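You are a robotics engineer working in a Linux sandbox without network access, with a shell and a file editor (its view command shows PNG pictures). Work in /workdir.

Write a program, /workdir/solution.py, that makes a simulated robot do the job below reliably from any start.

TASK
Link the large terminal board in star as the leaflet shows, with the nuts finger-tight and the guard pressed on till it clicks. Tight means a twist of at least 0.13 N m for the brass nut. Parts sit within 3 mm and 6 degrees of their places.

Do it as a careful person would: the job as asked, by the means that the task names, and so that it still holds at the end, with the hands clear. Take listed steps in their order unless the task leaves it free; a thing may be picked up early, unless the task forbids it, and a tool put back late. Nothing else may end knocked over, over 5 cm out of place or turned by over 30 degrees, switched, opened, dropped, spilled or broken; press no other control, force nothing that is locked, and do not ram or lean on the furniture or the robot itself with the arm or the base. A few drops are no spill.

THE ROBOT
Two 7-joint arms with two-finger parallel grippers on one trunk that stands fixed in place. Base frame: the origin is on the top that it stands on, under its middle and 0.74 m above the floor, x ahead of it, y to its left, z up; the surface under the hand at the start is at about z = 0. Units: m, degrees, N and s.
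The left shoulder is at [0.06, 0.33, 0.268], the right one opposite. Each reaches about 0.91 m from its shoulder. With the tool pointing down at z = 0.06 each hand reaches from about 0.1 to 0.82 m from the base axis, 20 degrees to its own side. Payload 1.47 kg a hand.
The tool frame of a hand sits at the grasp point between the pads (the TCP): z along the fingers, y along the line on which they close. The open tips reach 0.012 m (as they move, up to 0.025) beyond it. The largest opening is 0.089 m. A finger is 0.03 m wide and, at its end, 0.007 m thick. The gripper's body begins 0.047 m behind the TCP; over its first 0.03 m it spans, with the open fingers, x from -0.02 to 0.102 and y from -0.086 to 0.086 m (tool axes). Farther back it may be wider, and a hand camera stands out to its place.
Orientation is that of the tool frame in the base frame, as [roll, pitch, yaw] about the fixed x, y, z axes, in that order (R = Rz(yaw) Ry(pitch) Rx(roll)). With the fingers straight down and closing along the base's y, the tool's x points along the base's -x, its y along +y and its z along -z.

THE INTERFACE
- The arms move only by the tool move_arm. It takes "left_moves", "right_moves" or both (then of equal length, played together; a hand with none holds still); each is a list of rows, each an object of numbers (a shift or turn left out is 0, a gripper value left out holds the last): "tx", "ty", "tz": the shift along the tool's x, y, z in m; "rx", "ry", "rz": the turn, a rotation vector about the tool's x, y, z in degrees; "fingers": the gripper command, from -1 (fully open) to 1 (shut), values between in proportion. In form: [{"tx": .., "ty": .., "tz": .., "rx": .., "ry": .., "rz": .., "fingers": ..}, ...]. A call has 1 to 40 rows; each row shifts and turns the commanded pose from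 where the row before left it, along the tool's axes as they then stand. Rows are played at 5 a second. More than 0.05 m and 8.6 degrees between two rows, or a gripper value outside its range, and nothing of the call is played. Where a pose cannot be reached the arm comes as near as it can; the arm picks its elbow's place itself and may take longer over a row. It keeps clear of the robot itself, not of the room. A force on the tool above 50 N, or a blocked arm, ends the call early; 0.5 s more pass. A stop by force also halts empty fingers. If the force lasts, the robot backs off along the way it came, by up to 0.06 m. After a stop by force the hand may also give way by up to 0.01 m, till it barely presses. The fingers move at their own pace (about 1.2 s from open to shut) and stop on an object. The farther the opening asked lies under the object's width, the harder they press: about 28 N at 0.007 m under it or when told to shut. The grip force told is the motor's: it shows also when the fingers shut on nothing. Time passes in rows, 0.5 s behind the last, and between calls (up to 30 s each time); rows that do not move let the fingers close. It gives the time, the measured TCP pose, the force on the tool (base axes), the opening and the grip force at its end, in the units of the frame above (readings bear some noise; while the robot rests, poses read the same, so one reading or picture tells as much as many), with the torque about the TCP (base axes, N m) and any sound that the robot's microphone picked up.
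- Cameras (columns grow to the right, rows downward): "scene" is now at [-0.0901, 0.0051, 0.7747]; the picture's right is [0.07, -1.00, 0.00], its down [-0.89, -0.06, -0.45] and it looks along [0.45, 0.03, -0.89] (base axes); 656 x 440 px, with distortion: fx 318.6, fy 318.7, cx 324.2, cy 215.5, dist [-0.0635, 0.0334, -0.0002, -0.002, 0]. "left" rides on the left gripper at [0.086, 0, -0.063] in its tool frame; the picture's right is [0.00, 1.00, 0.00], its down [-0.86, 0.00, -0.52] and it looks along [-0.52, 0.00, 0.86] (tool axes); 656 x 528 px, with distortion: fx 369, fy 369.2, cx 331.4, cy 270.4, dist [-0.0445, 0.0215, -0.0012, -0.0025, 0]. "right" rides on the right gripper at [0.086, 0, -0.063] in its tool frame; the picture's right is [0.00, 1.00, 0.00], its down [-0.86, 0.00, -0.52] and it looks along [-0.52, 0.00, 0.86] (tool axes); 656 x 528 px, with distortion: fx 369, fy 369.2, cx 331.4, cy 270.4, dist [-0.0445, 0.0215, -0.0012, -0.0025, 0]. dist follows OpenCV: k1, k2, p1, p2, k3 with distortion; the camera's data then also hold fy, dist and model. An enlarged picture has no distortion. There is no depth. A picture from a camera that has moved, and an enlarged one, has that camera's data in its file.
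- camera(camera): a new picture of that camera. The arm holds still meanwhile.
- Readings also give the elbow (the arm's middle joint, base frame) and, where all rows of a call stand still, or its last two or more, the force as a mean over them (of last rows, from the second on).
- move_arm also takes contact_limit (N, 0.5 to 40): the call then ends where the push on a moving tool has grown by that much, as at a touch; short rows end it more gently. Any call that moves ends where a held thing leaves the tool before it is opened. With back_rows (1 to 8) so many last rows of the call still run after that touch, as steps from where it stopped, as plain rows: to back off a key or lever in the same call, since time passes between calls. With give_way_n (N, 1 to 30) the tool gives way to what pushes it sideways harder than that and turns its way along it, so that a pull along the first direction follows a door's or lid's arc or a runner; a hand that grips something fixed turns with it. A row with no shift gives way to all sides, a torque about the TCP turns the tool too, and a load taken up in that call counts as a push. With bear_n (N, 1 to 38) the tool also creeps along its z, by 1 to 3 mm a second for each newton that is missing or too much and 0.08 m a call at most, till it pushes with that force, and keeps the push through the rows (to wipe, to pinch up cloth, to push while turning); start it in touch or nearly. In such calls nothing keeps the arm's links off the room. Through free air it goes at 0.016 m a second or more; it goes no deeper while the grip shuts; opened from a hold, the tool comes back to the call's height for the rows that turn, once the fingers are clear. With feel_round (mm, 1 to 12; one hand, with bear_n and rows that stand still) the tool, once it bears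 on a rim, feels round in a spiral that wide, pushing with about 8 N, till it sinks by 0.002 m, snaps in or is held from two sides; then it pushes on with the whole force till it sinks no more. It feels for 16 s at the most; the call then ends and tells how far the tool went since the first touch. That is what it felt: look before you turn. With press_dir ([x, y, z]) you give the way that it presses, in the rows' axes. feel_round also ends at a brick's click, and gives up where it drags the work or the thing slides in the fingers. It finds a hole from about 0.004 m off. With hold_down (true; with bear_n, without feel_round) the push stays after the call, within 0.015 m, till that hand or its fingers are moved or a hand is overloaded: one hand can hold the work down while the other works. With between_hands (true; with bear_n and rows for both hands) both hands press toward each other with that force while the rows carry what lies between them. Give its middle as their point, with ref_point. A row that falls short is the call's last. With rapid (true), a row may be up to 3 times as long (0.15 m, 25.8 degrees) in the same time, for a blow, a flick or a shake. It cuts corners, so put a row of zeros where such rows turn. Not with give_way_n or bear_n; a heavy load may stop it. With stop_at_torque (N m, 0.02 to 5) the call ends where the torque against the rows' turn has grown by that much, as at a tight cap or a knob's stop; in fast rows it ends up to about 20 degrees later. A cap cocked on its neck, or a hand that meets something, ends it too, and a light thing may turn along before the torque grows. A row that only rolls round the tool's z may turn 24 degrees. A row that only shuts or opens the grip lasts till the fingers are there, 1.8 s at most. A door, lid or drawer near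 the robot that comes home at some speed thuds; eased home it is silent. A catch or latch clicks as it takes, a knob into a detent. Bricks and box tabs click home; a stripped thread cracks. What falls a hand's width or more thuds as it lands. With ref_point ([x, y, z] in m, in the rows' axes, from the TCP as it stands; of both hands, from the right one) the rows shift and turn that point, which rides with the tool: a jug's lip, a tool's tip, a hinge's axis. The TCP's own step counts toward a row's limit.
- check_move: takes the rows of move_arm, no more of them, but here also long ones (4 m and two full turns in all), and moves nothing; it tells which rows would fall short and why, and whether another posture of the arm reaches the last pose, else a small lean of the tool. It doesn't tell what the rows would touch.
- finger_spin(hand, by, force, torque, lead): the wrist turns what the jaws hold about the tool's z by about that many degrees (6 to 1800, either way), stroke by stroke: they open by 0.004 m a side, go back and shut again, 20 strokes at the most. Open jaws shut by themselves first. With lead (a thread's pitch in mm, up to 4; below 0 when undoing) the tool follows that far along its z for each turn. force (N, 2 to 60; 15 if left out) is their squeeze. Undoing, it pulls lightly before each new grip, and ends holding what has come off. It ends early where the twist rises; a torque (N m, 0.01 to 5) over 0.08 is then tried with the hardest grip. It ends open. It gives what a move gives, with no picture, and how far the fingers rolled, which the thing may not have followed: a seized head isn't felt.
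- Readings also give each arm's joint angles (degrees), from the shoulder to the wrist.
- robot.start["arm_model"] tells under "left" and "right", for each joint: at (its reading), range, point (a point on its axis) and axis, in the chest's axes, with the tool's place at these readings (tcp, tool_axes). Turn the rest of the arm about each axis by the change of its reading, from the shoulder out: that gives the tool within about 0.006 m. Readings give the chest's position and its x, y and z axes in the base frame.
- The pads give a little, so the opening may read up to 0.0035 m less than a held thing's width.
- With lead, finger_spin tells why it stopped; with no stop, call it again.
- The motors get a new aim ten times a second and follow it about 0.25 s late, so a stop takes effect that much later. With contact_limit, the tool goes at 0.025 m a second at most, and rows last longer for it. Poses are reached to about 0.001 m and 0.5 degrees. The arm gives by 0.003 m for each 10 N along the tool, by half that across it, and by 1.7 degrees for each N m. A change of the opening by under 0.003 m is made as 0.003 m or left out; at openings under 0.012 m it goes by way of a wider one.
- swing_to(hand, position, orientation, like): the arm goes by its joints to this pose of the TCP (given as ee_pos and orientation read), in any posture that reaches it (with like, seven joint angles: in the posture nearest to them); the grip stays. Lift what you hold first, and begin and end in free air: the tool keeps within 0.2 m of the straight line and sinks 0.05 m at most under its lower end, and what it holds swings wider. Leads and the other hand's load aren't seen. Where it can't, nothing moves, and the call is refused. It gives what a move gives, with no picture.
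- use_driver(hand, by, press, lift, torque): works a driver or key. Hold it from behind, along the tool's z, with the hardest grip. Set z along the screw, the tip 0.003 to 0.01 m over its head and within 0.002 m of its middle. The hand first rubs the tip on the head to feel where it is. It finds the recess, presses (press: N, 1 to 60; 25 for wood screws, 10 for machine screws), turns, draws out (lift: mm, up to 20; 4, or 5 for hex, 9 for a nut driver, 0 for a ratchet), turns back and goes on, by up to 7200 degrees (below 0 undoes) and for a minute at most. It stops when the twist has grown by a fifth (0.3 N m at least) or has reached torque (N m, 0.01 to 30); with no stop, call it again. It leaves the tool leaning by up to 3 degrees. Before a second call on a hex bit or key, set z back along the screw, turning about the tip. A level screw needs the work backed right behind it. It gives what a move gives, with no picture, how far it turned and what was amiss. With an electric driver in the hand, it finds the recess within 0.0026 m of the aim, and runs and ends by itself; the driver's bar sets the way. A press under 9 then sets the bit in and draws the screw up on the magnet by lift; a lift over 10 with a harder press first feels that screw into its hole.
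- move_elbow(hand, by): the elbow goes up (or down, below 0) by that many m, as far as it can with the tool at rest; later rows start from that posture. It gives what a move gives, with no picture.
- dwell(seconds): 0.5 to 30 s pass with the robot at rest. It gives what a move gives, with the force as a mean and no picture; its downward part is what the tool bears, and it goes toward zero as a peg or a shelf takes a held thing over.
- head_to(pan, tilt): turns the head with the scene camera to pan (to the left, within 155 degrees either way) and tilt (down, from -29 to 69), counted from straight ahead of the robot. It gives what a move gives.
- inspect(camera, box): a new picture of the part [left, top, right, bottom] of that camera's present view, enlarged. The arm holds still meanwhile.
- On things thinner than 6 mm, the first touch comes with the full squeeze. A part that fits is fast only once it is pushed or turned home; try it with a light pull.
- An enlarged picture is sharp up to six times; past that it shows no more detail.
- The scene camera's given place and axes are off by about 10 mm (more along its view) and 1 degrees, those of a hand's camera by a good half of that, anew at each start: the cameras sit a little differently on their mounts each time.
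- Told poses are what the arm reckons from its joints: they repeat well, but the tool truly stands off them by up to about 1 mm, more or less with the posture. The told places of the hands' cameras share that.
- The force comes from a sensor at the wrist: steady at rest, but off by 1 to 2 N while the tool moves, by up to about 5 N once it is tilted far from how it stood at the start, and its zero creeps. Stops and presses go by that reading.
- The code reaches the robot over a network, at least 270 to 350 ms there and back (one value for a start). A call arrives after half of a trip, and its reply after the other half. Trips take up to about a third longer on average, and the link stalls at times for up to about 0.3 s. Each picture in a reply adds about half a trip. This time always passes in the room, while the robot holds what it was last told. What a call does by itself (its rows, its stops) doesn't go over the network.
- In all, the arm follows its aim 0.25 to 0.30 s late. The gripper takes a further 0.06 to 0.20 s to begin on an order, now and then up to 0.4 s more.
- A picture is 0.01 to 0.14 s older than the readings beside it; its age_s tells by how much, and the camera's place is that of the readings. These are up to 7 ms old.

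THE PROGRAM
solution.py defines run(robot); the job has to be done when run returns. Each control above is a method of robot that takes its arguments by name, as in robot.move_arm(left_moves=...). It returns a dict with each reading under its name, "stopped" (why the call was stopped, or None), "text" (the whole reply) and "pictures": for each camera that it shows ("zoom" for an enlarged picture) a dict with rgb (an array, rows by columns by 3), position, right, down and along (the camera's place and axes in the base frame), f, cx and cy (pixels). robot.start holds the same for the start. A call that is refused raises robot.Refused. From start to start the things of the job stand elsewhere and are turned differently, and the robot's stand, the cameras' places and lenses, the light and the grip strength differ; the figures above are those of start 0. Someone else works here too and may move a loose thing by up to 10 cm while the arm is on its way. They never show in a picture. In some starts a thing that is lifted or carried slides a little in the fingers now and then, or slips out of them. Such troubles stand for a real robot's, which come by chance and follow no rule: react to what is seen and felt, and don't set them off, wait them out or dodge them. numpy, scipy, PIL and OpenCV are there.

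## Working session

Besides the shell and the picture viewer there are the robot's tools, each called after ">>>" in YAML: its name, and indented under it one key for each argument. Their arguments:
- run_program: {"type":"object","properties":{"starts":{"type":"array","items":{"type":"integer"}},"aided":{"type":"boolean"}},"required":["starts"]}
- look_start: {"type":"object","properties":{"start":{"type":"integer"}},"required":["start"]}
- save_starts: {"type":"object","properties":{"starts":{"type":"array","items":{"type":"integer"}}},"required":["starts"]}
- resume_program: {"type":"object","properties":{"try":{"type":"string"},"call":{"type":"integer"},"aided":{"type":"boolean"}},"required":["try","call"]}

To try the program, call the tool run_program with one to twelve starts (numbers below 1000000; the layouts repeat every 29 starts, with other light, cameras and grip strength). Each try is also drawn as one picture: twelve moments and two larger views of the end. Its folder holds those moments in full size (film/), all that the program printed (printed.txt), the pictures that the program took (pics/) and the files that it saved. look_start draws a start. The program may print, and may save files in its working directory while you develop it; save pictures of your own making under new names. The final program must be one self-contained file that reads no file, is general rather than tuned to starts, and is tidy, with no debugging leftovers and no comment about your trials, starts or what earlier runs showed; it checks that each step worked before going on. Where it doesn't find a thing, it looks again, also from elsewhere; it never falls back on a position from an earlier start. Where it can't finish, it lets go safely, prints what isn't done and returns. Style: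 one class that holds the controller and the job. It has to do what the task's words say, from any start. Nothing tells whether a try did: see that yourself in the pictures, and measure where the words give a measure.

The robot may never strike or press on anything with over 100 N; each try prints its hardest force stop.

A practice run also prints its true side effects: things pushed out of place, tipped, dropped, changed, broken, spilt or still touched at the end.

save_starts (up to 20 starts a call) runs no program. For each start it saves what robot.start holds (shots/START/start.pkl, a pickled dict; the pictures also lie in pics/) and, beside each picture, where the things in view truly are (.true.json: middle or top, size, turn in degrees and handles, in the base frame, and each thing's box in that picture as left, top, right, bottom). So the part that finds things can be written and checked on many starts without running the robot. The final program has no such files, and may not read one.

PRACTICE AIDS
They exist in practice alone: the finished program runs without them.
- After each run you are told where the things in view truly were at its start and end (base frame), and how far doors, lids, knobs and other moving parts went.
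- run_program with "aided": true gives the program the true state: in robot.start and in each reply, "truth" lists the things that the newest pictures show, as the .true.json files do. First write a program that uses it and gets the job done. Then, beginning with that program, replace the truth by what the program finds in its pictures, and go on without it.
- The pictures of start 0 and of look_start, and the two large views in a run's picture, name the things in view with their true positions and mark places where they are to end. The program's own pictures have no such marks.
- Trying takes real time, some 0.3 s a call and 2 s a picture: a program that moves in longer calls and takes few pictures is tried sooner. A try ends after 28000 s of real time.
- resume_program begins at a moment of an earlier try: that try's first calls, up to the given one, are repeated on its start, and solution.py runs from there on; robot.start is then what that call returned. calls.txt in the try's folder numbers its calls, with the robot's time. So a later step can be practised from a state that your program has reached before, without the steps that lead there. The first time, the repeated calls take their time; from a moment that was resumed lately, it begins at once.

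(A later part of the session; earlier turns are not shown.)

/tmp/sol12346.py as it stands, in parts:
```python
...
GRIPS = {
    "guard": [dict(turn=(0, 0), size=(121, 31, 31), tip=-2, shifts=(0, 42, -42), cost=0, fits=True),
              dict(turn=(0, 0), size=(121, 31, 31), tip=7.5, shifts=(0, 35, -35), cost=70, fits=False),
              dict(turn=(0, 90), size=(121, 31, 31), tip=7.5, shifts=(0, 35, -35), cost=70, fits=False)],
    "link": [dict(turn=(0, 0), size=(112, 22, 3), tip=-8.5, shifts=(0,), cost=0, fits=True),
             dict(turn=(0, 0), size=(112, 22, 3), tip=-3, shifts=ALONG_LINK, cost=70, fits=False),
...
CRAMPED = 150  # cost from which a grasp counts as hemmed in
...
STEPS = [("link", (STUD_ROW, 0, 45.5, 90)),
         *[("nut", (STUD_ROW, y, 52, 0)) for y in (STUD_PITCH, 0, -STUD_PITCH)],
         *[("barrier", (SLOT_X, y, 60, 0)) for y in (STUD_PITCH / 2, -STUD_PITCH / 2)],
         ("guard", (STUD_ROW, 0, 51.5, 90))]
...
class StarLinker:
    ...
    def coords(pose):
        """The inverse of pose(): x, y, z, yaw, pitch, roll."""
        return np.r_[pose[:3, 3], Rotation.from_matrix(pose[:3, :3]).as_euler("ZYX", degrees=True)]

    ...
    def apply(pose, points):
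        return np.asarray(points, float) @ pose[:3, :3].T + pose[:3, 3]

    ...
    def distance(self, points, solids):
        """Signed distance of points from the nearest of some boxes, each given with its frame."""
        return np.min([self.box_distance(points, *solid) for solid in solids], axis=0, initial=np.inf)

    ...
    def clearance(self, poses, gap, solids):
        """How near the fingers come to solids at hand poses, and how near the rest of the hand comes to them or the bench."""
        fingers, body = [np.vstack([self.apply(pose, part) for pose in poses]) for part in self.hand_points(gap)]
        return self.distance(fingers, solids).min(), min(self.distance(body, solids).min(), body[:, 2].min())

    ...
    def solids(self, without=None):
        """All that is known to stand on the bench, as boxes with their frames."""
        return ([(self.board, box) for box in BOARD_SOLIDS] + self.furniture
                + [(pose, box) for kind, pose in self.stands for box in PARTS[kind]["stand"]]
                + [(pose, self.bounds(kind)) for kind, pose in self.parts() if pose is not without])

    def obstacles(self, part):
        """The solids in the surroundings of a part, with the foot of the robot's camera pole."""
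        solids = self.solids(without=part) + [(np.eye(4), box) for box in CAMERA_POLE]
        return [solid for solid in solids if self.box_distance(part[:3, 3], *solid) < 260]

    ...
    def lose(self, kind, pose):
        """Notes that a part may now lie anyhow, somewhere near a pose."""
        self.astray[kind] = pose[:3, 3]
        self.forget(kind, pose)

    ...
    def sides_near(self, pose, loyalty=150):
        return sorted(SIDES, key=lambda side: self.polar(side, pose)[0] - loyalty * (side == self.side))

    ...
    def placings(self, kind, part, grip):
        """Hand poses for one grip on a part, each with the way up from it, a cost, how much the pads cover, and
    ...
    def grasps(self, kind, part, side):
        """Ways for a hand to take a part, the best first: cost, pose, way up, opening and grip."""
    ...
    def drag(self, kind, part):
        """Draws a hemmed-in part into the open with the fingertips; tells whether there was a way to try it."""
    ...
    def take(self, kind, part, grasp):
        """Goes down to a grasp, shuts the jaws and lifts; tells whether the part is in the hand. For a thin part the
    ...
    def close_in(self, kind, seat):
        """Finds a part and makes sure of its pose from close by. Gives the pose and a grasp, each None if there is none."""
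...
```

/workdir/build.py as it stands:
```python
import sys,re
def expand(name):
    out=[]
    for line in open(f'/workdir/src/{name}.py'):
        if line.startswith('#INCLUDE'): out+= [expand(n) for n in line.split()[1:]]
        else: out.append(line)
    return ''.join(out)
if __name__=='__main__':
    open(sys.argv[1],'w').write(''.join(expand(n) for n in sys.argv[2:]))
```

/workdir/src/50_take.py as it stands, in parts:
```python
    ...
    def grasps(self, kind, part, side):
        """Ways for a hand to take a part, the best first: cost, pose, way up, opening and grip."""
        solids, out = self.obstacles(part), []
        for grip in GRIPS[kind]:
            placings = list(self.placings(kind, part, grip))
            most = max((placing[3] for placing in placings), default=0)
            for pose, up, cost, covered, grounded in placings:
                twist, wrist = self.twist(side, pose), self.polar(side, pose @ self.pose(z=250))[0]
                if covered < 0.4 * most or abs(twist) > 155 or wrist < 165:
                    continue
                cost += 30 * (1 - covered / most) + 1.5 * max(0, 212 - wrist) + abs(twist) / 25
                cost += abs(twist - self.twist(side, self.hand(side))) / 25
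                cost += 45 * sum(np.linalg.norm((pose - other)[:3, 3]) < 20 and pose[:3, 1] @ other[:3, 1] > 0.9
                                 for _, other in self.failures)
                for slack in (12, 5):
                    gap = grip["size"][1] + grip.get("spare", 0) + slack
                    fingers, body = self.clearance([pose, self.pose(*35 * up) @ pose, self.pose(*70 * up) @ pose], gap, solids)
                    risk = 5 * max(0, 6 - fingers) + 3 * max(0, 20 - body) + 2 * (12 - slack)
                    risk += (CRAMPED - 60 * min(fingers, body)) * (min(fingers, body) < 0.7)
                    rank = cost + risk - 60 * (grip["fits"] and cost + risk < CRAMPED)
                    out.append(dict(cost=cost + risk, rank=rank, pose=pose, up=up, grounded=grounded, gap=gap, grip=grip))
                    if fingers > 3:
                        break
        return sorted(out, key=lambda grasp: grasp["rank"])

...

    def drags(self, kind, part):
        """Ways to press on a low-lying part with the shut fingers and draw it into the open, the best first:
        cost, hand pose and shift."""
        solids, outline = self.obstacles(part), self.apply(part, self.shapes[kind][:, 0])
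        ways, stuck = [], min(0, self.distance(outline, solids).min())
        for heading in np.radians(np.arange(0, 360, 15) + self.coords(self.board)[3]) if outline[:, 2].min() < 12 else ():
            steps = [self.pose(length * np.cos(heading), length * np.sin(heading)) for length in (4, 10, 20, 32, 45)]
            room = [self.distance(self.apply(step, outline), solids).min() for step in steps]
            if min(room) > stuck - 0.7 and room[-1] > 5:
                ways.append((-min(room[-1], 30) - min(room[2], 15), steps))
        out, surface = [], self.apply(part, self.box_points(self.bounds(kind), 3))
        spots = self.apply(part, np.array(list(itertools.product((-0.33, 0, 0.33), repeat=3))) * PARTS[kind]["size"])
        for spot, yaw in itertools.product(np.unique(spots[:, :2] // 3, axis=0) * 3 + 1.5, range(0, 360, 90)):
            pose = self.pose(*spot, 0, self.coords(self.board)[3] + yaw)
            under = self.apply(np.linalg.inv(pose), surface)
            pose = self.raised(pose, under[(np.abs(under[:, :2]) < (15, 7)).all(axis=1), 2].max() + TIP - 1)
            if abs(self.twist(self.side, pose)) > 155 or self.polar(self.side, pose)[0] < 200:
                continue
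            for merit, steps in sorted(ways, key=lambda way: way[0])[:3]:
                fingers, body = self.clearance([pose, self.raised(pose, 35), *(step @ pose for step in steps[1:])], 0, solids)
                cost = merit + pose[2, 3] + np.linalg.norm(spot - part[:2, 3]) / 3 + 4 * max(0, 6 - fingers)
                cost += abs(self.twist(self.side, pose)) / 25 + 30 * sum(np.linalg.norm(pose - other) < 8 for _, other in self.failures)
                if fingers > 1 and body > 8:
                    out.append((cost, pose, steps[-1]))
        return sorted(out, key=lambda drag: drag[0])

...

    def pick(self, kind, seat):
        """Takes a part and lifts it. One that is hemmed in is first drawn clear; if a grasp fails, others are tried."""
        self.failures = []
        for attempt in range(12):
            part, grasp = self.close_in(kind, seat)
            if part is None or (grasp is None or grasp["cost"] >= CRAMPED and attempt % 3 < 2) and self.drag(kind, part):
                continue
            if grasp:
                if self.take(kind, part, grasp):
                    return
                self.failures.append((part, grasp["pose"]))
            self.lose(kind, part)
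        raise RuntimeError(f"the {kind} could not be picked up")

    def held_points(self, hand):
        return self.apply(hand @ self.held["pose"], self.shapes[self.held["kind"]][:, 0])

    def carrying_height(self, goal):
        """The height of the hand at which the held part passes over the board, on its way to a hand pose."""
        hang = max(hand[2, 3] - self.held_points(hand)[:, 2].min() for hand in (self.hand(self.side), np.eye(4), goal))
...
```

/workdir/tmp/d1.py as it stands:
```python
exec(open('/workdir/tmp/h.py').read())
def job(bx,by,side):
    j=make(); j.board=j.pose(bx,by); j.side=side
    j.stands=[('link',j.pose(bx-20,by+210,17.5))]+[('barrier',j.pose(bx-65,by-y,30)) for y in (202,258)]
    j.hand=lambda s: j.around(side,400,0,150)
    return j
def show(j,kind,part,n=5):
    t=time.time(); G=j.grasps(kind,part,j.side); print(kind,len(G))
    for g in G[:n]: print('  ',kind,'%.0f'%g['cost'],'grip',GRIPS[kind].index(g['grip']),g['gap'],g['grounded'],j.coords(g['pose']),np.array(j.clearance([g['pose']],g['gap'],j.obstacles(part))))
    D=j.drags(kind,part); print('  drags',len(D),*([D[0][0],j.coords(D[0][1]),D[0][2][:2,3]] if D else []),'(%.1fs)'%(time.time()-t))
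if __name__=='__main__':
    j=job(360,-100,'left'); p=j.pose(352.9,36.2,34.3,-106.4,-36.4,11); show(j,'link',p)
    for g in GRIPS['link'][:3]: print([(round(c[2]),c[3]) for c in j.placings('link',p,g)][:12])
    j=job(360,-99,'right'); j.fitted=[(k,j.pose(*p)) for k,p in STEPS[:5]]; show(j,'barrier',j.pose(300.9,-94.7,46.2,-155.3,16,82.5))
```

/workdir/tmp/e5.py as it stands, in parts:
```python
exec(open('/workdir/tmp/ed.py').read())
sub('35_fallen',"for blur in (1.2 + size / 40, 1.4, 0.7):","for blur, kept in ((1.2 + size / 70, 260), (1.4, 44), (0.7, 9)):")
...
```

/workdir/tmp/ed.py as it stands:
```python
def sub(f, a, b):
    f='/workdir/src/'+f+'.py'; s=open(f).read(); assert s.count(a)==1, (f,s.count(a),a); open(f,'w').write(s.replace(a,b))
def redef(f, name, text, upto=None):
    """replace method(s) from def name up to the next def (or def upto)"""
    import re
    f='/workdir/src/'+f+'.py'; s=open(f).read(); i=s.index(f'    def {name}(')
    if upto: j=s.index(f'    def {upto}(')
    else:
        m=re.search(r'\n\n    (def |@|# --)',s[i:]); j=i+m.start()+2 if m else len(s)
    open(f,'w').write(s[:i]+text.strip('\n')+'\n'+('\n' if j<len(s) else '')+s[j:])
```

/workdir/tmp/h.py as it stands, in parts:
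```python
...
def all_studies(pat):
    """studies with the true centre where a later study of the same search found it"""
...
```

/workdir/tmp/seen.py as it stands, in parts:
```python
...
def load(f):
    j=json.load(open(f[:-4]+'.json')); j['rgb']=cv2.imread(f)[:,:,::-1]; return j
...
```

```bash
cd /workdir; cat > tmp/d2.py <<'E'
__name__='x'; exec(open('/workdir/tmp/d1.py').read())
j=job(360,-100,'left'); p=j.pose(352.9,36.2,34.3,-106.4,-36.4,11)
for pose,up,cost,cov,gr in j.placings('link',p,GRIPS['link'][1]):
    if j.coords(pose)[3]>0: print(j.coords(pose),round(cost),cov,gr,np.array(j.clearance([pose],34,j.obstacles(p))))
print(j.apply(p,[(56,0,0),(-56,0,0)]))
E
python3 tmp/d2.py
```

```text
[349.6  36.8  56.   80.2   0.   -8.8] 79 270 False [-5.3 43.1]
[355.8  58.   39.7  80.2   0.   -8.8] 86 270 False [ 6.8 27.2]
[343.3  15.5  72.4  80.2   0.   -8.8] 86 266 False [-1.4 59.2]
[359.2  69.6  30.8  80.2   0.   -8.8] 90 268 False [-2.8 24.5]
[339.9   3.9  81.3  80.2   0.   -8.8] 90 214 False [ 7.5 68.2]
[361.6  81.4  28.7  80.2   0.   -8.8] 108 138 True [-1.8 24.8]
[336.5  -7.6  90.2  80.2   0.   -8.8] 94 50 False [16.4 76.9]
[363.1  90.2  28.7  80.2   0.   -8.8] 124 18 True [-1.8 24.8]
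[350.2  43.2  59.   77.8  14.8  -9.1] 94 164 False [-4.7 59.8]
[356.5  64.5  42.7  77.8  14.8  -9.1] 101 166 False [ 7.1 49.4]
[344.   22.   75.4  77.8  14.8  -9.1] 101 162 False [ 0.5 70.3]
[359.9  76.1  33.8  77.8  14.8  -9.1] 105 166 False [-2.8 44.4]
[340.6  10.4  84.3  77.8  14.8  -9.1] 105 138 False [ 7.5 75.4]
[362.2  87.8  31.7  77.8  14.8  -9.1] 123 8 True [-2.6 45.2]
[337.1  -1.2  93.2  77.8  14.8  -9.1] 109 2 False [16.4 82.3]
[348.   30.5  59.   82.5 -14.8  -9.1] 94 260 False [-6.2 22.3]
[354.3  51.7  42.7  82.5 -14.8  -9.1] 101 256 False [7.5 1.6]
[341.8   9.2  75.4  82.5 -14.8  -9.1] 101 256 False [-1.4 34.3]
[357.7  63.3  33.8  82.5 -14.8  -9.1] 105 256 False [ 2.5 -1. ]
[338.3  -2.4  84.3  82.5 -14.8  -9.1] 105 146 False [ 9.5 44.6]
[360.   75.1  31.7  82.5 -14.8  -9.1] 123 128 True [-1.5  4.9]
[361.6  83.9  31.7  82.5 -14.8  -9.1] 139 16 True [-2.6  4. ]
[350.9  48.4  60.1  75.5  27.6 -10. ] 107 10 False [-3.2 66.4]
[357.2  69.7  43.8  75.5  27.6 -10. ] 114 14 False [ 7.8 51.5]
[344.7  27.2  76.4  75.5  27.6 -10. ] 114 12 False [ 0.7 71.2]
[360.6  81.3  34.9  75.5  27.6 -10. ] 118 14 False [-2.7 42.3]
[341.3  15.6  85.3  75.5  27.6 -10. ] 118 4 False [ 7.5 72.9]
[346.9  25.3  60.1  84.8 -27.6 -10. ] 107 302 False [-6.2 -0.1]
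[353.2  46.6  43.8  84.8 -27.6 -10. ] 114 304 False [ 1.2 -1.4]
[340.7   4.1  76.4  84.8 -27.6 -10. ] 114 280 False [-1.4 11. ]
[356.6  58.2  34.9  84.8 -27.6 -10. ] 118 304 False [  5.3 -10.3]
[337.3  -7.5  85.3  84.8 -27.6 -10. ] 118 114 False [10.1 25.3]
[359.   69.9  32.8  84.8 -27.6 -10. ] 136 144 True [  1.6 -10.7]
[360.5  78.8  32.8  84.8 -27.6 -10. ] 152 8 True [-1.9 -6. ]
[346.2  20.7  59.7  87.8 -40.4 -11.6] 120 502 False [ -6.  -10.6]
[352.5  42.   43.4  87.8 -40.4 -11.6] 127 500 False [ -4.2 -17.3]
[340.   -0.5  76.   87.8 -40.4 -11.6] 127 266 False [-1.5  0.1]
[355.9  53.5  34.5  87.8 -40.4 -11.6] 131 504 False [ -1.1 -18.1]
[336.5 -12.1  84.9  87.8 -40.4 -11.6] 131 100 False [9. 2.]
[358.2  65.3  32.3  87.8 -40.4 -11.6] 149 206 True [  0.9 -17.2]
[345.9  17.4  58.2  91.3 -51.1 -14.2] 131 570 False [ -7.6 -16.6]
[352.1  38.7  41.9  91.3 -51.1 -14.2] 138 880 False [ -7.1 -18.5]
[339.6  -3.8  74.6  91.3 -51.1 -14.2] 138 260 False [ -1.5 -13.3]
[355.5  50.3  33.   91.3 -51.1 -14.2] 142 1050 False [ -7.3 -27.4]
[336.2 -15.4  83.5  91.3 -51.1 -14.2] 142 100 False [ 8.  -6.8]
[357.9  62.   30.8  91.3 -51.1 -14.2] 160 1022 True [ -0.2 -29.5]
[[340.2  -7.   67.5]
 [365.6  79.4   1.1]]
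```

```bash
cd /workdir; cat > tmp/e6.py <<'E'
exec(open('/workdir/tmp/ed.py').read())
sub('50_take','''            most = max((placing[3] for placing in placings), default=0)
            for pose, up, cost, covered, grounded in placings:
''','''            covers = [placing[3] for placing in sorted(placings, key=lambda placing: placing[2])]
            for pose, up, cost, covered, grounded in placings:
''')
sub('50_take','covered < 0.4 * most or','covered < 0.4 * covers[0] or')
sub('50_take','30 * (1 - covered / most)','30 * (1 - covered / max(covers))')
sub('50_take','''        """Ways to press on a low-lying part with''','''        """Ways to press on a part with''')
sub('50_take','''        ways, stuck = [], min(0, self.distance(outline, solids).min())
        for heading in np.radians(np.arange(0, 360, 15) + self.coords(self.board)[3]) if outline[:, 2].min() < 12 else ():
''','''        ways, stuck = [], min(0, self.distance(outline, solids).min()) - (0.7 if self.lies_low(kind, part) else 3)
        for heading in np.radians(np.arange(0, 360, 15) + self.coords(self.board)[3]):
''')
sub('50_take','min(room) > stuck - 0.7 and','min(room) > stuck and')
sub('50_take','''    def drags(self, kind, part):''','''    def lies_low(self, kind, part):
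        return self.apply(part, self.shapes[kind][:, 0])[:, 2].min() < 12

    def drags(self, kind, part):''')
redef('50_take','pick','''
    def pick(self, kind, seat):
        """Takes a part and lifts it; if a grasp fails, others are tried. One that is hemmed in is drawn clear: at once
        if it lies low, but only as a last resort if it lies on the board, from where it might fall into the box."""
        self.failures = []
        for attempt in range(15):
            part, grasp = self.close_in(kind, seat)
            if part is None:
                continue
            if grasp is None or grasp["cost"] >= CRAMPED and self.lies_low(kind, part) == (attempt % 3 < 2):
                if self.drag(kind, part):
                    continue
            if grasp:
                if self.take(kind, part, grasp):
                    return
                self.failures.append((part, grasp["pose"]))
            self.lose(kind, part)
        raise RuntimeError(f"the {kind} could not be picked up")
''')
E
python3 tmp/e6.py; python3 tmp/d1.py | grep -v "^\["; python3 tmp/plan.py | grep -v "(" | awk 'NR%3==1'
```

```text
link 128
   link 113 grip 1 34 False [355.8  58.   39.7  80.2   0.   -8.8] [ 6.8 27.2]
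   link 118 grip 1 34 False [339.9   3.9  81.3  80.2   0.   -8.8] [ 7.5 68.2]
   link 118 grip 1 34 False [355.8  58.   39.7 -99.8   0.    8.8] [ 6.8 37.7]
   link 124 grip 1 34 False [339.9   3.9  81.3 -99.8   0.    8.8] [ 7.5 75.3]
   link 131 grip 1 34 False [356.5  64.5  42.7  77.8  14.8  -9.1] [ 7.1 49.4]
  drags 0 (1.9s)
barrier 128
   barrier 379 grip 1 45 False [285.1 -77.3  70.9 -78.8 -39.1  20.8] [-1.2 25.1]
   barrier 381 grip 3 52 False [290.4 -86.3  67.3 -65.3   0.   16. ] [-1.3 38.2]
   barrier 385 grip 3 52 False [290.4 -86.3  67.3 114.7   0.  -16. ] [-1.3 38.3]
   barrier 385 grip 1 45 False [285.1 -77.3  70.9 101.2  39.1 -20.8] [-1.2 50.8]
   barrier 390 grip 3 52 True [290.1 -86.4  68.3 -65.3   0.   16. ] [-1.4 39.1]
  drags 90 71.00210567485409 [ 289.5 -100.5   72.7  180.     0.     0. ] [-45.   0.] (5.8s)
   link 20 grip 0 34 False [290. 210.  34.   0.   0.   0.]
   link 108 grip 1 34 False [285.2 265.5  29.8  88.7   0.    0. ]
   link 108 grip 1 34 False [326.5 119.8  29.6  99.2   0.    0. ]
   link 199 grip 4 10 False [309.4 -80.7  75.   90.1 -15.    0. ]
   link 20 grip 0 34 True [462.8 182.3  25.8 159.9   0.    0. ]
   link 115 grip 1 34 False [ 277.6  107.3   27.8 -105.9    0.     0. ]
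   barrier 93 grip 1 52 True [ 243.4 -221.4   27.4  -88.    52.     0. ]
   barrier 89 grip 1 52 True [ 400.7 -321.4   27.4  -88.    52.     0. ]
```

```bash
cd /workdir; cat > tmp/d3.py <<'E'
__name__='x'; exec(open('/workdir/tmp/d1.py').read())
S=pickle.load(open('/workdir/tmp/S.pkl','rb'))+all_studies('031*'); seen=[]; sel=[]
for s in S:
    if s['found'] and not any(k==s['kind'] and np.linalg.norm(t-s['true'])<4 for k,t in seen): seen.append((s['kind'],s['true'])); sel.append(s)
n=0
for s in sel[int(sys.argv[1])::2]:
    bx,by=s['board'][:2,3]; j=job(bx,by,'left'); j.board=s['board']; part=s['pose']; kind=s['kind']
    if j.distance(part[:3,3],j.solids())>70: continue
    j.fitted=[(k,j.pose(*p)) for k,p in STEPS[:s['step']]]; n+=1
    j.side=j.sides_near(part,0)[0]; G=j.grasps(kind,part,j.side); c=min([g['cost'] for g in G],default=999)
    if c>=CRAMPED:
        D=j.drags(kind,part); print(s['name'],kind,j.coords(np.linalg.inv(j.board)@part),'%.0f'%c,'drags',len(D),flush=True)
print(n)
E
(python3 tmp/d3.py 0 > tmp/gb0.txt &  python3 tmp/d3.py 1 > tmp/gb1.txt; wait); cat tmp/gb0.txt tmp/gb1.txt | sort -k2,2
```

```text
87
98
021_start166:259 barrier [-43.3 -75.1  35.2   0.1   0.2 -42.3] 183 drags 44
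021_start166:379 barrier [ -44.4 -170.6    6.9    2.9    0.3  -99.4] 190 drags 0
021_start167:194 barrier [ -34.7 -160.2    5.6  -61.3   -6.5  -93.4] 361 drags 53
021_start168:259 barrier [ 10.2 -79.2  32.4 -90.8  47.6 -90.4] 153 drags 0
021_start172:224 barrier [ -58.7   59.8   36.3   89.8    0.2 -141.6] 162 drags 0
021_start172:567 barrier [ -61.  -120.    17.7    3.4   -3.1  129.2] 158 drags 120
030_start245:206 barrier [ -44.5  -95.4   43.     0.3    5.3 -114.9] 163 drags 26
030_start248:230 barrier [ -55.7 -166.7    6.2   24.3    3.1  -97.3] 264 drags 0
030_start250:204 barrier [ -60.5  -52.6   33.4 -180.    51.4   90. ] 206 drags 0
030_start250:303 barrier [-60.7 -55.9  33.6  -0.  -51.3 -90. ] 204 drags 0
030_start253:322 barrier [ -47.3 -151.9    2.4   -1.     0.   -89.8] 162 drags 0
031_start254:154 barrier [ -22.    74.9   34.8   -0.2    0.1 -138.4] 153 drags 0
031_start255:339 barrier [-101.9 -148.4    8.   -58.2    7.4   98. ] 165 drags 48
020_start156:741 link [  4.7  -2.5  45.  -90.    0.  -45.2] 195 drags 0
021_start169:73 link [-27.3 166.    1.9   6.4   0.1   0.3] 282 drags 48
021_start171:111 link [ 4.5 -1.7 45.  89.9 -0.1 44. ] 195 drags 0
030_start245:89 link [ 5.8 56.7 46.6 84.  -1.4 53.6] 161 drags 0
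020_start162:203 nut [-25.6 227.6  14.7 174.6  -0.4  89.9] 325 drags 90
```

```bash
cd /workdir; ls; ls src; wc -l src/*.py; cat mk.sh
```

```text
__pycache__
build.py
mk.sh
pics
runs
shots
sol_019_dev.py
solution.py
src
src_v1
src_v2
start0
tmp
00_head.py
01_const.py
10_geom.py
20_motion.py
30_vision.py
35_fallen.py
40_bench.py
50_take.py
60_fit.py
90_dev.py
91_quick.py
92_drop.py
93_resume.py
94_par.py
95_undo.py
exp_collect.py
exp_drop.py
exp_reach.py
main.py
    31 src/00_head.py
    81 src/01_const.py
    62 src/10_geom.py
   167 src/20_motion.py
   352 src/30_vision.py
    64 src/35_fallen.py
   208 src/40_bench.py
   287 src/50_take.py
   217 src/60_fit.py
    77 src/90_dev.py
     5 src/91_quick.py
    27 src/92_drop.py
     7 src/93_resume.py
     2 src/94_par.py
     8 src/95_undo.py
    73 src/exp_collect.py
    35 src/exp_drop.py
    45 src/exp_reach.py
    20 src/main.py
  1768 total
#!/bin/bash
cd /workdir
if [ "$1" = final ]; then python3 build.py solution.py 00_head 01_const main; else python3 build.py solution.py 00_head 01_const main 90_dev "$@"; fi
python3 -m py_compile solution.py && wc -l solution.py
```

```bash
cd /workdir; ./mk.sh final; sed -n 1,420p solution.py
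```

```text
1488 solution.py
"""Links the large terminal board in star: link, three nuts, two barriers, guard.

Lengths are in mm, angles in degrees, poses are 4 x 4 matrices in the base frame.
Hand frame: at the TCP, y along the jaws' travel, z up the fingers, the camera on the -x side.
Part frame: at the part's middle, x along it, y across the faces that are gripped, z up.
Board frame: on the bench under the block's middle, x toward the row W2 U2 V2, z up.
"""
import functools
import itertools
import re

import cv2
import numpy as np
from scipy.optimize import least_squares
from scipy.spatial import ConvexHull
from scipy.spatial.transform import Rotation

SIDES = {"left": 1, "right": -1}
TOOL_TO_HAND = np.diag([-1.0, 1.0, -1.0, 1.0])
FULL_GAP = 88.8
TIP_REACH = ([0, 10, 22, 31, 40, 55, 70, FULL_GAP], [24.3, 25.1, 25.2, 24.8, 24.3, 22.0, 18.6, 12.2])
TIP = 25.0
TRAVEL_HEIGHT, HIGH = 150, 340
LEANS = (0, 15, -15, 28, -28, 41, -41, 52, -52)
FITTING_TILT, RIGHTING_TILT = 35, 42  # of a part in the hand: up to which it is fitted, or stood upright first
CAMERA_POLE = [(-45, 45, -45, 45, 0, 100), (-70, 72, -28, 28, 90, 125)]

# An arm comes and goes tucked in. Postures at the side: the hand's distance from the shoulder, and the joint angles.
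SIDEWAYS = 76
TUCKED = (280, [-SIDEWAYS, -38, 0, 128, 0, 90, 0])
PARKED = (410, [80, 10, -155, 110, 3, 85, -5])

# The board: where its studs and slots are, what is solid, and the marks that the cameras fix it by.
STUD_ROW, STUD_PITCH, SLOT_X, BLOCK_TOP = 22.5, 45.0, -25.0, 36.3
STUDS = [(x - half, x + half, y - half, y + half, BLOCK_TOP, top) for y in (-STUD_PITCH, 0, STUD_PITCH)  # with their nuts
         for x, half, top in ((STUD_ROW, 9, 44), (STUD_ROW, 5, 61), (-STUD_ROW, 9, 52), (-STUD_ROW, 5, 61))]
BOARD_SOLIDS = [(-94, 94, -125, 125, 0, 10),  # plate
                (-79, 79, -98, 98, 0, 16), (-53, 53, -70, 70, 0, BLOCK_TOP),  # floor of the box, block
                *[(x - 2, x + 2, -98, 98, 0, 38) for x in (77.5, -77.5)],  # walls
                *[(-79, 79, y - 2, y + 2, 0, 38) for y in (96, -96)],
                *[(x - 8, x + 8, y - 8, y + 8, 0, 38) for x in (72, -72) for y in (90, -90)],  # corner posts
                *[(-97, -79, y - 12, y + 12, 0, 36) for y in (41, -41)],  # glands
                *[(-12, 12, y - 15, y + 15, 0, 52) for y in (109, -109)],  # clamps
                *[(x - 7, x + 7, y - 7, y + 7, 0, 17) for x in (82, -82) for y in (112, -112)],  # bolts
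                *[(-47, -3, y - 5, y + 5, 0, 49) for y in (STUD_PITCH / 2, -STUD_PITCH / 2)],  # slots
                *STUDS]
BACK_WALL = [(440, 900, -900, 900, 0, 900), (320, 900, -900, 900, 330, 900)]
LABELS = {"W2": (46.1, 45), "U2": (46.1, 0), "V2": (46.1, -45), "U1": (-47, 45), "V1": (-47, 0), "W1": (-47, -45)}
LETTER_WIDTH = {"W": 9.44, "U": 7.22, "V": 6.67}
STROKES = {"W": [[(-4, -3.3), (-2.05, 3), (0, -3.1), (2.05, 3), (4, -3.3)]],
           "U": [[(-2.3, -3.2), (-2.3, 1), (-1.6, 2.5), (0, 2.9), (1.6, 2.5), (2.3, 1), (2.3, -3.2)]],
           "V": [[(-2.5, -3.3), (0, 3), (2.5, -3.3)]],
           "1": [[(-1.6, -2), (0.25, -3.1), (0.25, 2.7)], [(-1.6, 2.75), (2, 2.75)]],
           "2": [[(-1.8, -1.8), (-1.4, -2.7), (0, -3.1), (1.3, -2.7), (1.7, -1.55), (1.1, -0.35), (-1.4, 1.7),
                  (-1.9, 2.7), (2, 2.7)]]}
LID_HOLES = [(x, y, 38.2) for x in (72, -72) for y in (90.1, -90.1)]
MARK_PIXEL = 0.25

# The leaflet: its sheet in a frame at the middle of its foot, and its dark drawings (y, z, half sizes, darkness).
LEAFLET_LEAN = 29.0
LEAFLET_SHEET = (0, 3, -210, 210, 0, 302)
LEAFLET_INK = [(-129, 68, 67, 53, 1.0), (22, 74, 55, 30, 1.0), (150, 202, 38, 22, 1.0), (-153, 181, 48, 40, 0.6),
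               (50, 188, 38, 22, 0.4), (-54, 187, 38, 22, 0.4), (150, 53, 38, 22, 0.4), (25, 283, 170, 10, 0.5)]

# The loose parts. hue: direction of the colour; period: turn after which it looks the same; waits: heights of its
# middle; release: how far above its place it is let go, and entry: how far above that it meets the board; push: force
# to get it in; stand: the fixture that it waits in, and sunk: how deep; rests: its axes that may point up when it is
# laid down, each with a cost.
EITHER_FACE = [((0, 0, 1), 0), ((0, 0, -1), 0)]
PARTS = {
    "guard": dict(size=(121, 31, 31), hue=47, period=180, waits=(15.5,), release=0, entry=25, push=4,
                  rests=[((0, 0, 1), 0), ((0, 1, 0), 70), ((0, -1, 0), 70)]),
    "link": dict(size=(112, 22, 3), hue=78, period=180, waits=(17.5, 1.5), release=5, entry=12, push=4, rests=EITHER_FACE,
                 stand=[(-61, 61, -30, 30, -17.5, -11.5), (19, 25, -26, 26, -17.5, -2), (-25, -19, -26, 26, -17.5, -2)]),
    "barrier": dict(size=(40, 4, 48), hue=165, period=180, waits=(30,), release=0, entry=13, push=11,
                    rests=[((0, 0, 1), 0), ((0, 1, 0), 8), ((0, -1, 0), 8)],
                    stand=[(-26, 26, -8, 8, -30, -12), (-32, 32, -24, 24, -30, -24)], sunk=13),
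    "nut": dict(size=(19.6, 17, 10), hue=78, period=60, waits=(5,), release=9, entry=5, push=4, rests=EITHER_FACE),
}

# Ways to grip a part. turn: yaw and roll that bring y across the gripped faces; size: of what is gripped, so turned;
# tip: height of the fingertips over its middle; shifts: places along it; fits: the part can be fitted from this grip,
# while from the others it is only moved or turned over; spare and aside: further opening, and shift across, for a
# leaning part that the jaws right.
ALONG_LINK = (0, 22, -22, 34, -34, 46, -46, 55, -55)
GRIPS = {
    "guard": [dict(turn=(0, 0), size=(121, 31, 31), tip=-2, shifts=(0, 42, -42), cost=0, fits=True),
              dict(turn=(0, 0), size=(121, 31, 31), tip=7.5, shifts=(0, 35, -35), cost=70, fits=False),
              dict(turn=(0, 90), size=(121, 31, 31), tip=7.5, shifts=(0, 35, -35), cost=70, fits=False)],
    "link": [dict(turn=(0, 0), size=(112, 22, 3), tip=-8.5, shifts=(0,), cost=0, fits=True),
             dict(turn=(0, 0), size=(112, 22, 3), tip=-3, shifts=ALONG_LINK, cost=70, fits=False),
             dict(turn=(0, 90), size=(112, 3, 22), tip=4, shifts=ALONG_LINK, cost=70, fits=False),
             *[dict(turn=(0, 45 * way), size=(112, 3, 18), tip=tip, shifts=ALONG_LINK, cost=110 + 3 * tip, fits=False,
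                    spare=spare, aside=aside * way) for way in (1, -1) for tip, spare, aside in ((-2, 15, 0), (2, 2, -4))]],
    "barrier": [dict(turn=(0, 0), size=(40, 4, 48), tip=8, shifts=(0, 8, -8), cost=0, fits=True),
                dict(turn=(90, 0), size=(4, 40, 48), tip=-3, shifts=(0, 6, -6), cost=30, fits=True),
                dict(turn=(0, 0), size=(40, 4, 48), tip=12, shifts=(0, 12, -12), cost=90, fits=False),
                dict(turn=(90, 0), size=(4, 40, 48), tip=-3, shifts=(0, 12, -12, 24, -24), cost=90, fits=False),
                dict(turn=(0, 90), size=(40, 48, 4), tip=-3, shifts=(0, 12, -12, 24, -24), cost=90, fits=False)],
    "nut": [dict(turn=(0, 0), size=(9.8, 17, 10), tip=-3, shifts=(0, 8, -8), cost=0, fits=True),
            dict(turn=(0, 0), size=(9.8, 17, 10), tip=-3, shifts=(0, 13, -13), cost=70, fits=False),
            dict(turn=(30, 0), size=(5, 19.6, 8), tip=-6, shifts=(0, 9, -9, 12, -12), cost=75, fits=False)],
}
CRAMPED = 150  # cost from which a grasp counts as hemmed in

# The leaflet's steps: the part, and its place in the board frame (x, y, z, yaw).
STEPS = [("link", (STUD_ROW, 0, 45.5, 90)),
         *[("nut", (STUD_ROW, y, 52, 0)) for y in (STUD_PITCH, 0, -STUD_PITCH)],
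         *[("barrier", (SLOT_X, y, 60, 0)) for y in (STUD_PITCH / 2, -STUD_PITCH / 2)],
         ("guard", (STUD_ROW, 0, 51.5, 90))]
THREAD_PITCH, TIGHT = 1.5, 0.2  # mm a turn, N m
NUT_TIP = -1.5  # height of the fingertips over the middle of a nut that they turn


class StarLinker:
    """The controller and the job."""

    def __init__(self, robot):
        self.robot, self.reading, self.clicked = robot, robot.start, False
        self.shoulder = {side: 1000 * np.array(robot.start["arm_model"][side]["point"][0][:2]) for side in SIDES}
        self.mount_error = {camera: np.eye(4) for camera in ("scene", *SIDES)}
        self.marks, self.shapes = self.make_marks(), self.make_shapes()
        self.side, self.board = None, None
        self.furniture, self.stands, self.loose, self.fitted = [], [], [], []
        self.astray, self.failures, self.held = {}, [], None
        self.random = np.random.default_rng(0)

    # ------------------------------------------------------------------ geometry

    @staticmethod
    def pose(x=0.0, y=0.0, z=0.0, yaw=0.0, pitch=0.0, roll=0.0):
        out = np.eye(4)
        out[:3, :3] = Rotation.from_euler("ZYX", [yaw, pitch, roll], degrees=True).as_matrix()
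        out[:3, 3] = x, y, z
        return out

    @staticmethod
    def coords(pose):
        """The inverse of pose(): x, y, z, yaw, pitch, roll."""
        return np.r_[pose[:3, 3], Rotation.from_matrix(pose[:3, :3]).as_euler("ZYX", degrees=True)]

    @staticmethod
    def apply(pose, points):
        return np.asarray(points, float) @ pose[:3, :3].T + pose[:3, 3]

    @staticmethod
    def wrap(angle, period=360):
        return (angle + period / 2) % period - period / 2

    def raised(self, pose, by):
        return self.pose(z=by) @ pose

    @staticmethod
    def tilt(pose):
        return np.degrees(np.arccos(np.clip(pose[2, 2], -1, 1)))

    @staticmethod
    def box_points(bounds, spacing=np.inf):
        """Points on the surface of a box (x0, x1, y0, y1, z0, z1); by default its corners."""
        bounds = np.reshape(bounds, (3, 2))
        axes = [np.linspace(a, b, 2 + int(abs(b - a) / spacing)) for a, b in bounds]
        points = np.array(list(itertools.product(*axes)))
        return points[(points[:, :, None] == bounds).any(axis=(1, 2))]

    def box_distance(self, points, frame, bounds):
        """Signed distance of points from a box that is given in a frame."""
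        local = self.apply(np.linalg.inv(frame), points)
        out = np.maximum(np.array(bounds[0::2]) - local, local - np.array(bounds[1::2]))
        return np.linalg.norm(np.maximum(out, 0), axis=-1) + np.minimum(out.max(axis=-1), 0)

    def distance(self, points, solids):
        """Signed distance of points from the nearest of some boxes, each given with its frame."""
        return np.min([self.box_distance(points, *solid) for solid in solids], axis=0, initial=np.inf)

    @staticmethod
    def finger_boxes(gap):
        """Pad, backing and knuckle of both fingers in the hand frame."""
        tip = -np.interp(gap, *TIP_REACH)
        pieces = [(15, 0, 7, 0, 42), (9, 7, 13, 8, 44), (16, 0, 20, 41, 58), (9, 15, 35, 50, 70), (9, 15, 52, 62, 95)]
        return [(-half, half, *sorted((s * (gap / 2 + y0), s * min(gap / 2 + y1, 86))), tip + z0, tip + z1)
                for half, y0, y1, z0, z1 in pieces for s in (1, -1)]

    @functools.lru_cache(maxsize=None)
    def hand_points(self, gap):
        """Points on the fingers, and points on the gripper's body, camera and wrist."""
        body = [(-104, 22, -52, 52, 47, 77), (-104, 40, -55, 55, 77, 125), (-50, 50, -55, 55, 125, 290)]
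        return (np.vstack([self.box_points(b, 9) for b in self.finger_boxes(gap)]),
                np.vstack([self.box_points(b, 22) for b in body]))

    # -------------------------------------------------------------------- motion

    def call(self, control, **arguments):
        """Runs a control of the robot and keeps its readings."""
        self.reading = getattr(self.robot, control)(**arguments)
        self.clicked |= bool(re.search(r"heard: .*(snap|click)", self.reading["text"]))
        return self.reading["stopped"]

    def hand(self, side):
        roll, pitch, yaw = self.reading[side + "_orientation"]
        return self.pose(*1000 * np.array(self.reading[side + "_ee_pos"]), yaw, pitch, roll) @ TOOL_TO_HAND

    def gap(self, side):
        return 1000 * self.reading[side + "_grip_width"]

    def force(self, side):
        return np.array(self.reading[side + "_wrist_force"])

    def polar(self, side, pose):
        """Distance and bearing of a pose from a shoulder."""
        x, y = pose[:2, 3] - self.shoulder[side]
        return np.hypot(x, y), np.degrees(np.arctan2(y, x))

    def twist(self, side, pose):
        """The wrist's roll at a hand pose, 0 with the camera facing away from the shoulder."""
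        return self.wrap(self.coords(pose)[3] - self.polar(side, pose)[1] - 180)

    def path(self, side, stops, step=35.0, turn=8.0):
        """Hand poses from the present one through the stops, never turning past the wrist's end."""
        knots = []
        for stop in [self.hand(side), *stops]:
            twist = self.twist(side, stop)
            if not knots:
                joint = SIDES[side] * self.reading[side + "_joint angles"][6]
                twist = joint + self.wrap(twist - joint)
            knot = self.coords(stop)
            knot[3] = twist + self.polar(side, stop)[1] + 180
            if knots and abs(self.wrap(knot[3] - knots[-1][3])) < 12:
                knot[3] = knots[-1][3] + self.wrap(knot[3] - knots[-1][3])
            knots.append(knot)
        poses = [self.pose(*knots[0])]
        for a, b in zip(knots, knots[1:]):
            yaw, pitch, roll = np.abs(b - a)[3:]
            count = int(np.ceil(max(np.linalg.norm((b - a)[:3]) / step, np.hypot(yaw + roll, pitch) / turn, 1e-6)))
            poses += [self.pose(*(a + (b - a) * (i + 1) / count)) for i in range(count)]
        return poses

    @staticmethod
    def rows(poses):
        """The rows of move_arm that lead along hand poses."""
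        out = []
        for a, b in zip(poses, poses[1:]):
            step = TOOL_TO_HAND @ np.linalg.inv(a) @ b @ TOOL_TO_HAND
            values = [*step[:3, 3] / 1000, *Rotation.from_matrix(step[:3, :3]).as_rotvec(degrees=True)]
            out.append(dict(zip(("tx", "ty", "tz", "rx", "ry", "rz"), map(float, values))))
        return out

    @staticmethod
    def jaws(gap):
        """A row that drives the jaws to an opening."""
        return {"fingers": float(np.clip(1 - 2 * gap / FULL_GAP, -1, 1))}

    def play(self, side, rows, **options):
        """Plays rows; returns why they were stopped, or None."""
        for first in range(0, len(rows), 40):
            stopped = self.call("move_arm", **{side + "_moves": rows[first:first + 40]}, **options)
            if stopped:
                return stopped
        return None

    def move(self, side, *stops, gap=None, step=35.0, **options):
        rows = self.rows(self.path(side, stops, step))
        if gap is not None:
            rows[0].update(self.jaws(gap))
        return self.play(side, rows, **options)

    def set_gap(self, side, gap):
        self.play(side, [self.jaws(gap)])
        return self.gap(side)

    def reachable(self, side, stops):
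        rows = self.rows(self.path(side, stops, step=400.0, turn=90.0))
        return "every row is in reach" in self.robot.check_move(**{side + "_moves": rows})["text"]

    def around(self, side, distance, bearing, z, twist=0.0):
        """An upright hand pose, given from the shoulder."""
        x, y = self.shoulder[side] + distance * np.array([np.cos(np.radians(bearing)), np.sin(np.radians(bearing))])
        return self.pose(x, y, z, bearing + 180 + twist)

    def routes(self, side, goal, height):
        """Ways from the present hand pose to another: straight over, round the shoulder, and both higher up."""
        for level, round_about in itertools.product((height, HIGH), (False, True)):
            up, over = (self.raised(p, max(0, level - p[2, 3])) for p in (self.hand(side), goal))
            a, b = (np.array([*self.polar(side, p), p[2, 3], self.twist(side, p)]) for p in (up, over))
            knots = [a + share * (b - a) for share in (0.25, 0.5, 0.75) if round_about]
            yield [up, *[self.around(side, max(knot[0], 260), *knot[1:]) for knot in knots], over, goal]

    def clearance(self, poses, gap, solids):
        """How near the fingers come to solids at hand poses, and how near the rest of the hand comes to them or the bench."""
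        fingers, body = [np.vstack([self.apply(pose, part) for pose in poses]) for part in self.hand_points(gap)]
        return self.distance(fingers, solids).min(), min(self.distance(body, solids).min(), body[:, 2].min())

    def route(self, side, goal, height=TRAVEL_HEIGHT, onward=()):
        """Stops that lead to a pose through free air, with further poses in reach from there; None if there are none.
        A hand never goes round to the far side of the camera's pole."""
        if goal[0, 3] < 80 and SIDES[side] * goal[1, 3] < 0:
            return None
        for stops in self.routes(side, goal, height):
            level = min(stop[2, 3] for stop in stops[:-1])
            poses = [pose for pose in self.path(side, stops[:-1], 60, 25) if pose[2, 3] > level - 1]
            first, way, last = (min(self.clearance(part, FULL_GAP, self.solids())) for part in (poses[:1], poses, poses[-1:]))
            if last > 15 and way > np.clip(first - 8, 0, 15) and self.reachable(side, [*stops, *onward]):
                return stops
        return None

    def lower(self, side, goal, contact, limit, up=(0, 0, 1)):
        """Goes straight down to a pose, aiming anew above the height where it may meet something; tells of a touch."""
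        def above(height):
            return self.pose(*np.multiply(up, height)) @ goal

        here = (self.hand(side) - goal)[:3, 3] @ up
        return bool(self.move(side, above(here), above(min(here, contact + 6)), contact_limit=8)
                    or self.move(side, above(min(here, contact + 2)), goal, step=6, contact_limit=limit))

    def rise(self, side, height=TRAVEL_HEIGHT):
        hand = self.hand(side)
        return self.move(side, self.raised(hand, height - hand[2, 3])) if hand[2, 3] < height - 1 else None

    def swing(self, side, posture):
        """Changes the posture of an arm that is out at its side; straight, if the joints find no way."""
        distance, joints = posture
        goal = self.around(side, distance, SIDEWAYS * SIDES[side], 360)
        yaw, pitch, roll = self.coords(goal @ TOOL_TO_HAND)[3:]
        try:
            self.call("swing_to", hand=side, position=list(goal[:3, 3] / 1000), orientation=[roll, pitch, yaw], like=joints)
        except self.robot.Refused:
            self.move(side, goal)

    def sweep(self, side, bearing):
        """Tucks an arm in, high over the bench, and turns it about its shoulder. A cramped arm is first stretched."""
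        for _ in range(3):
            self.rise(side)
            start = self.polar(side, self.hand(side))[1], np.clip(self.twist(side, self.hand(side)), -150, 150)
            knots = np.linspace(start, (bearing * SIDES[side], 0), 7)
            stops = [self.around(side, TUCKED[0], heading, 360, twist) for heading, twist in knots]
            self.move(side, *stops)
            if np.linalg.norm((self.hand(side) - stops[-1])[:3, 3]) < 30:
                return
            outward = self.hand(side)[:2, 3] - self.shoulder[side]
            shift = 50 * outward / np.linalg.norm(outward) + (40, 0)
            self.move(side, self.pose(*shift, 10) @ self.hand(side), contact_limit=10)
        raise RuntimeError(f"the {side} arm is held up")

    def park(self, side):
        """Takes an arm out of the other arm's way and out of the scene camera's view."""
        self.sweep(side, SIDEWAYS)
        self.swing(side, PARKED)

    def use(self, side):
        """Leaves the bench to one arm, or with None to neither."""
        if side != self.side:
            if self.side:
                self.park(self.side)
            self.side = side
            if side:
                self.swing(side, TUCKED)
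                self.sweep(side, -25)
    # -------------------------------------------------------------------- vision

    def look(self, camera, box=None):
        """A view: an undistorted picture with its lens and the told pose of its camera."""
        if box is None:
            picture = self.robot.camera(camera=camera)["pictures"][camera]
        else:
            picture = self.robot.inspect(camera=camera, box=box)["pictures"]["zoom"]
        lens = np.array([[picture["f"], 0, picture["cx"]], [0, picture.get("fy", picture["f"]), picture["cy"]], [0, 0, 1]])
        rgb = np.ascontiguousarray(picture["rgb"], np.uint8)
        if "dist" in picture:
            rgb = cv2.undistort(rgb, lens, np.array(picture["dist"], float))
        return dict(camera=camera, rgb=rgb.astype(np.float32), lens=lens, told=self.told_eye(picture))

    @staticmethod
    def told_eye(picture):
        eye = np.eye(4)
        eye[:3, :3] = Rotation.from_matrix(np.array([picture["right"], picture["down"], picture["along"]]).T).as_matrix()
        eye[:3, 3] = 1000 * np.array(picture["position"])
        return eye

    def eye(self, view):
        return view["told"] @ self.mount_error[view["camera"]]

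    def project(self, view, points):
        seen = self.apply(np.linalg.inv(self.eye(view)), points) @ view["lens"].T
        return seen[..., :2] / np.maximum(seen[..., 2:], 1e-3)

    def on_level(self, view, pixel, z):
        """The point at a height that a pixel looks at."""
        eye = self.eye(view)
        ray = eye[:3, :3] @ np.linalg.solve(view["lens"], [*pixel, 1.0])
        return eye[:3, 3] + ray * (z - eye[2, 3]) / ray[2]

    def scale(self, view, point):
        """Pixels per mm at a point."""
        return view["lens"][0, 0] / max(self.apply(np.linalg.inv(self.eye(view)), point)[2], 1.0)

    def enlarge(self, view, point, radius):
        """An enlarged view of the surroundings of a point; the view itself if that gains little."""
        height, width = view["rgb"].shape[:2]
        half = np.array([width / height, 1]) * max(radius * self.scale(view, point), height / 12)
        if half[1] > height / 2.8:
            return view
        middle = np.clip(self.project(view, point), half, [width, height] - half)
        return self.look(view["camera"], [int(round(v)) for v in (*middle - half, *middle + half)])

    @staticmethod
    def sample(image, pixels):
        pixels = np.asarray(pixels, np.float32)
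        return cv2.remap(image, pixels[..., 0], pixels[..., 1], cv2.INTER_LINEAR, borderMode=cv2.BORDER_REPLICATE)

    def flatten(self, view, frame, half_x, half_y, pixel):
        """The plane z = 0 of a frame as a picture with x up and y to the left, its points, and what of it is in view."""
        xs, ys = (np.arange(round(half / pixel), -round(half / pixel) - 1, -1) * pixel for half in (half_x, half_y))
        points = self.apply(frame, np.stack(np.broadcast_arrays(xs[:, None], ys[None], 0.0), axis=-1))
        pixels = self.project(view, points)
        return self.sample(view["rgb"], pixels), points, self.in_picture(view, pixels)

    @staticmethod
    def in_picture(view, pixels):
        return ((pixels > 2) & (pixels < np.array(view["rgb"].shape[1::-1]) - 3)).all(axis=-1)

    @staticmethod
```

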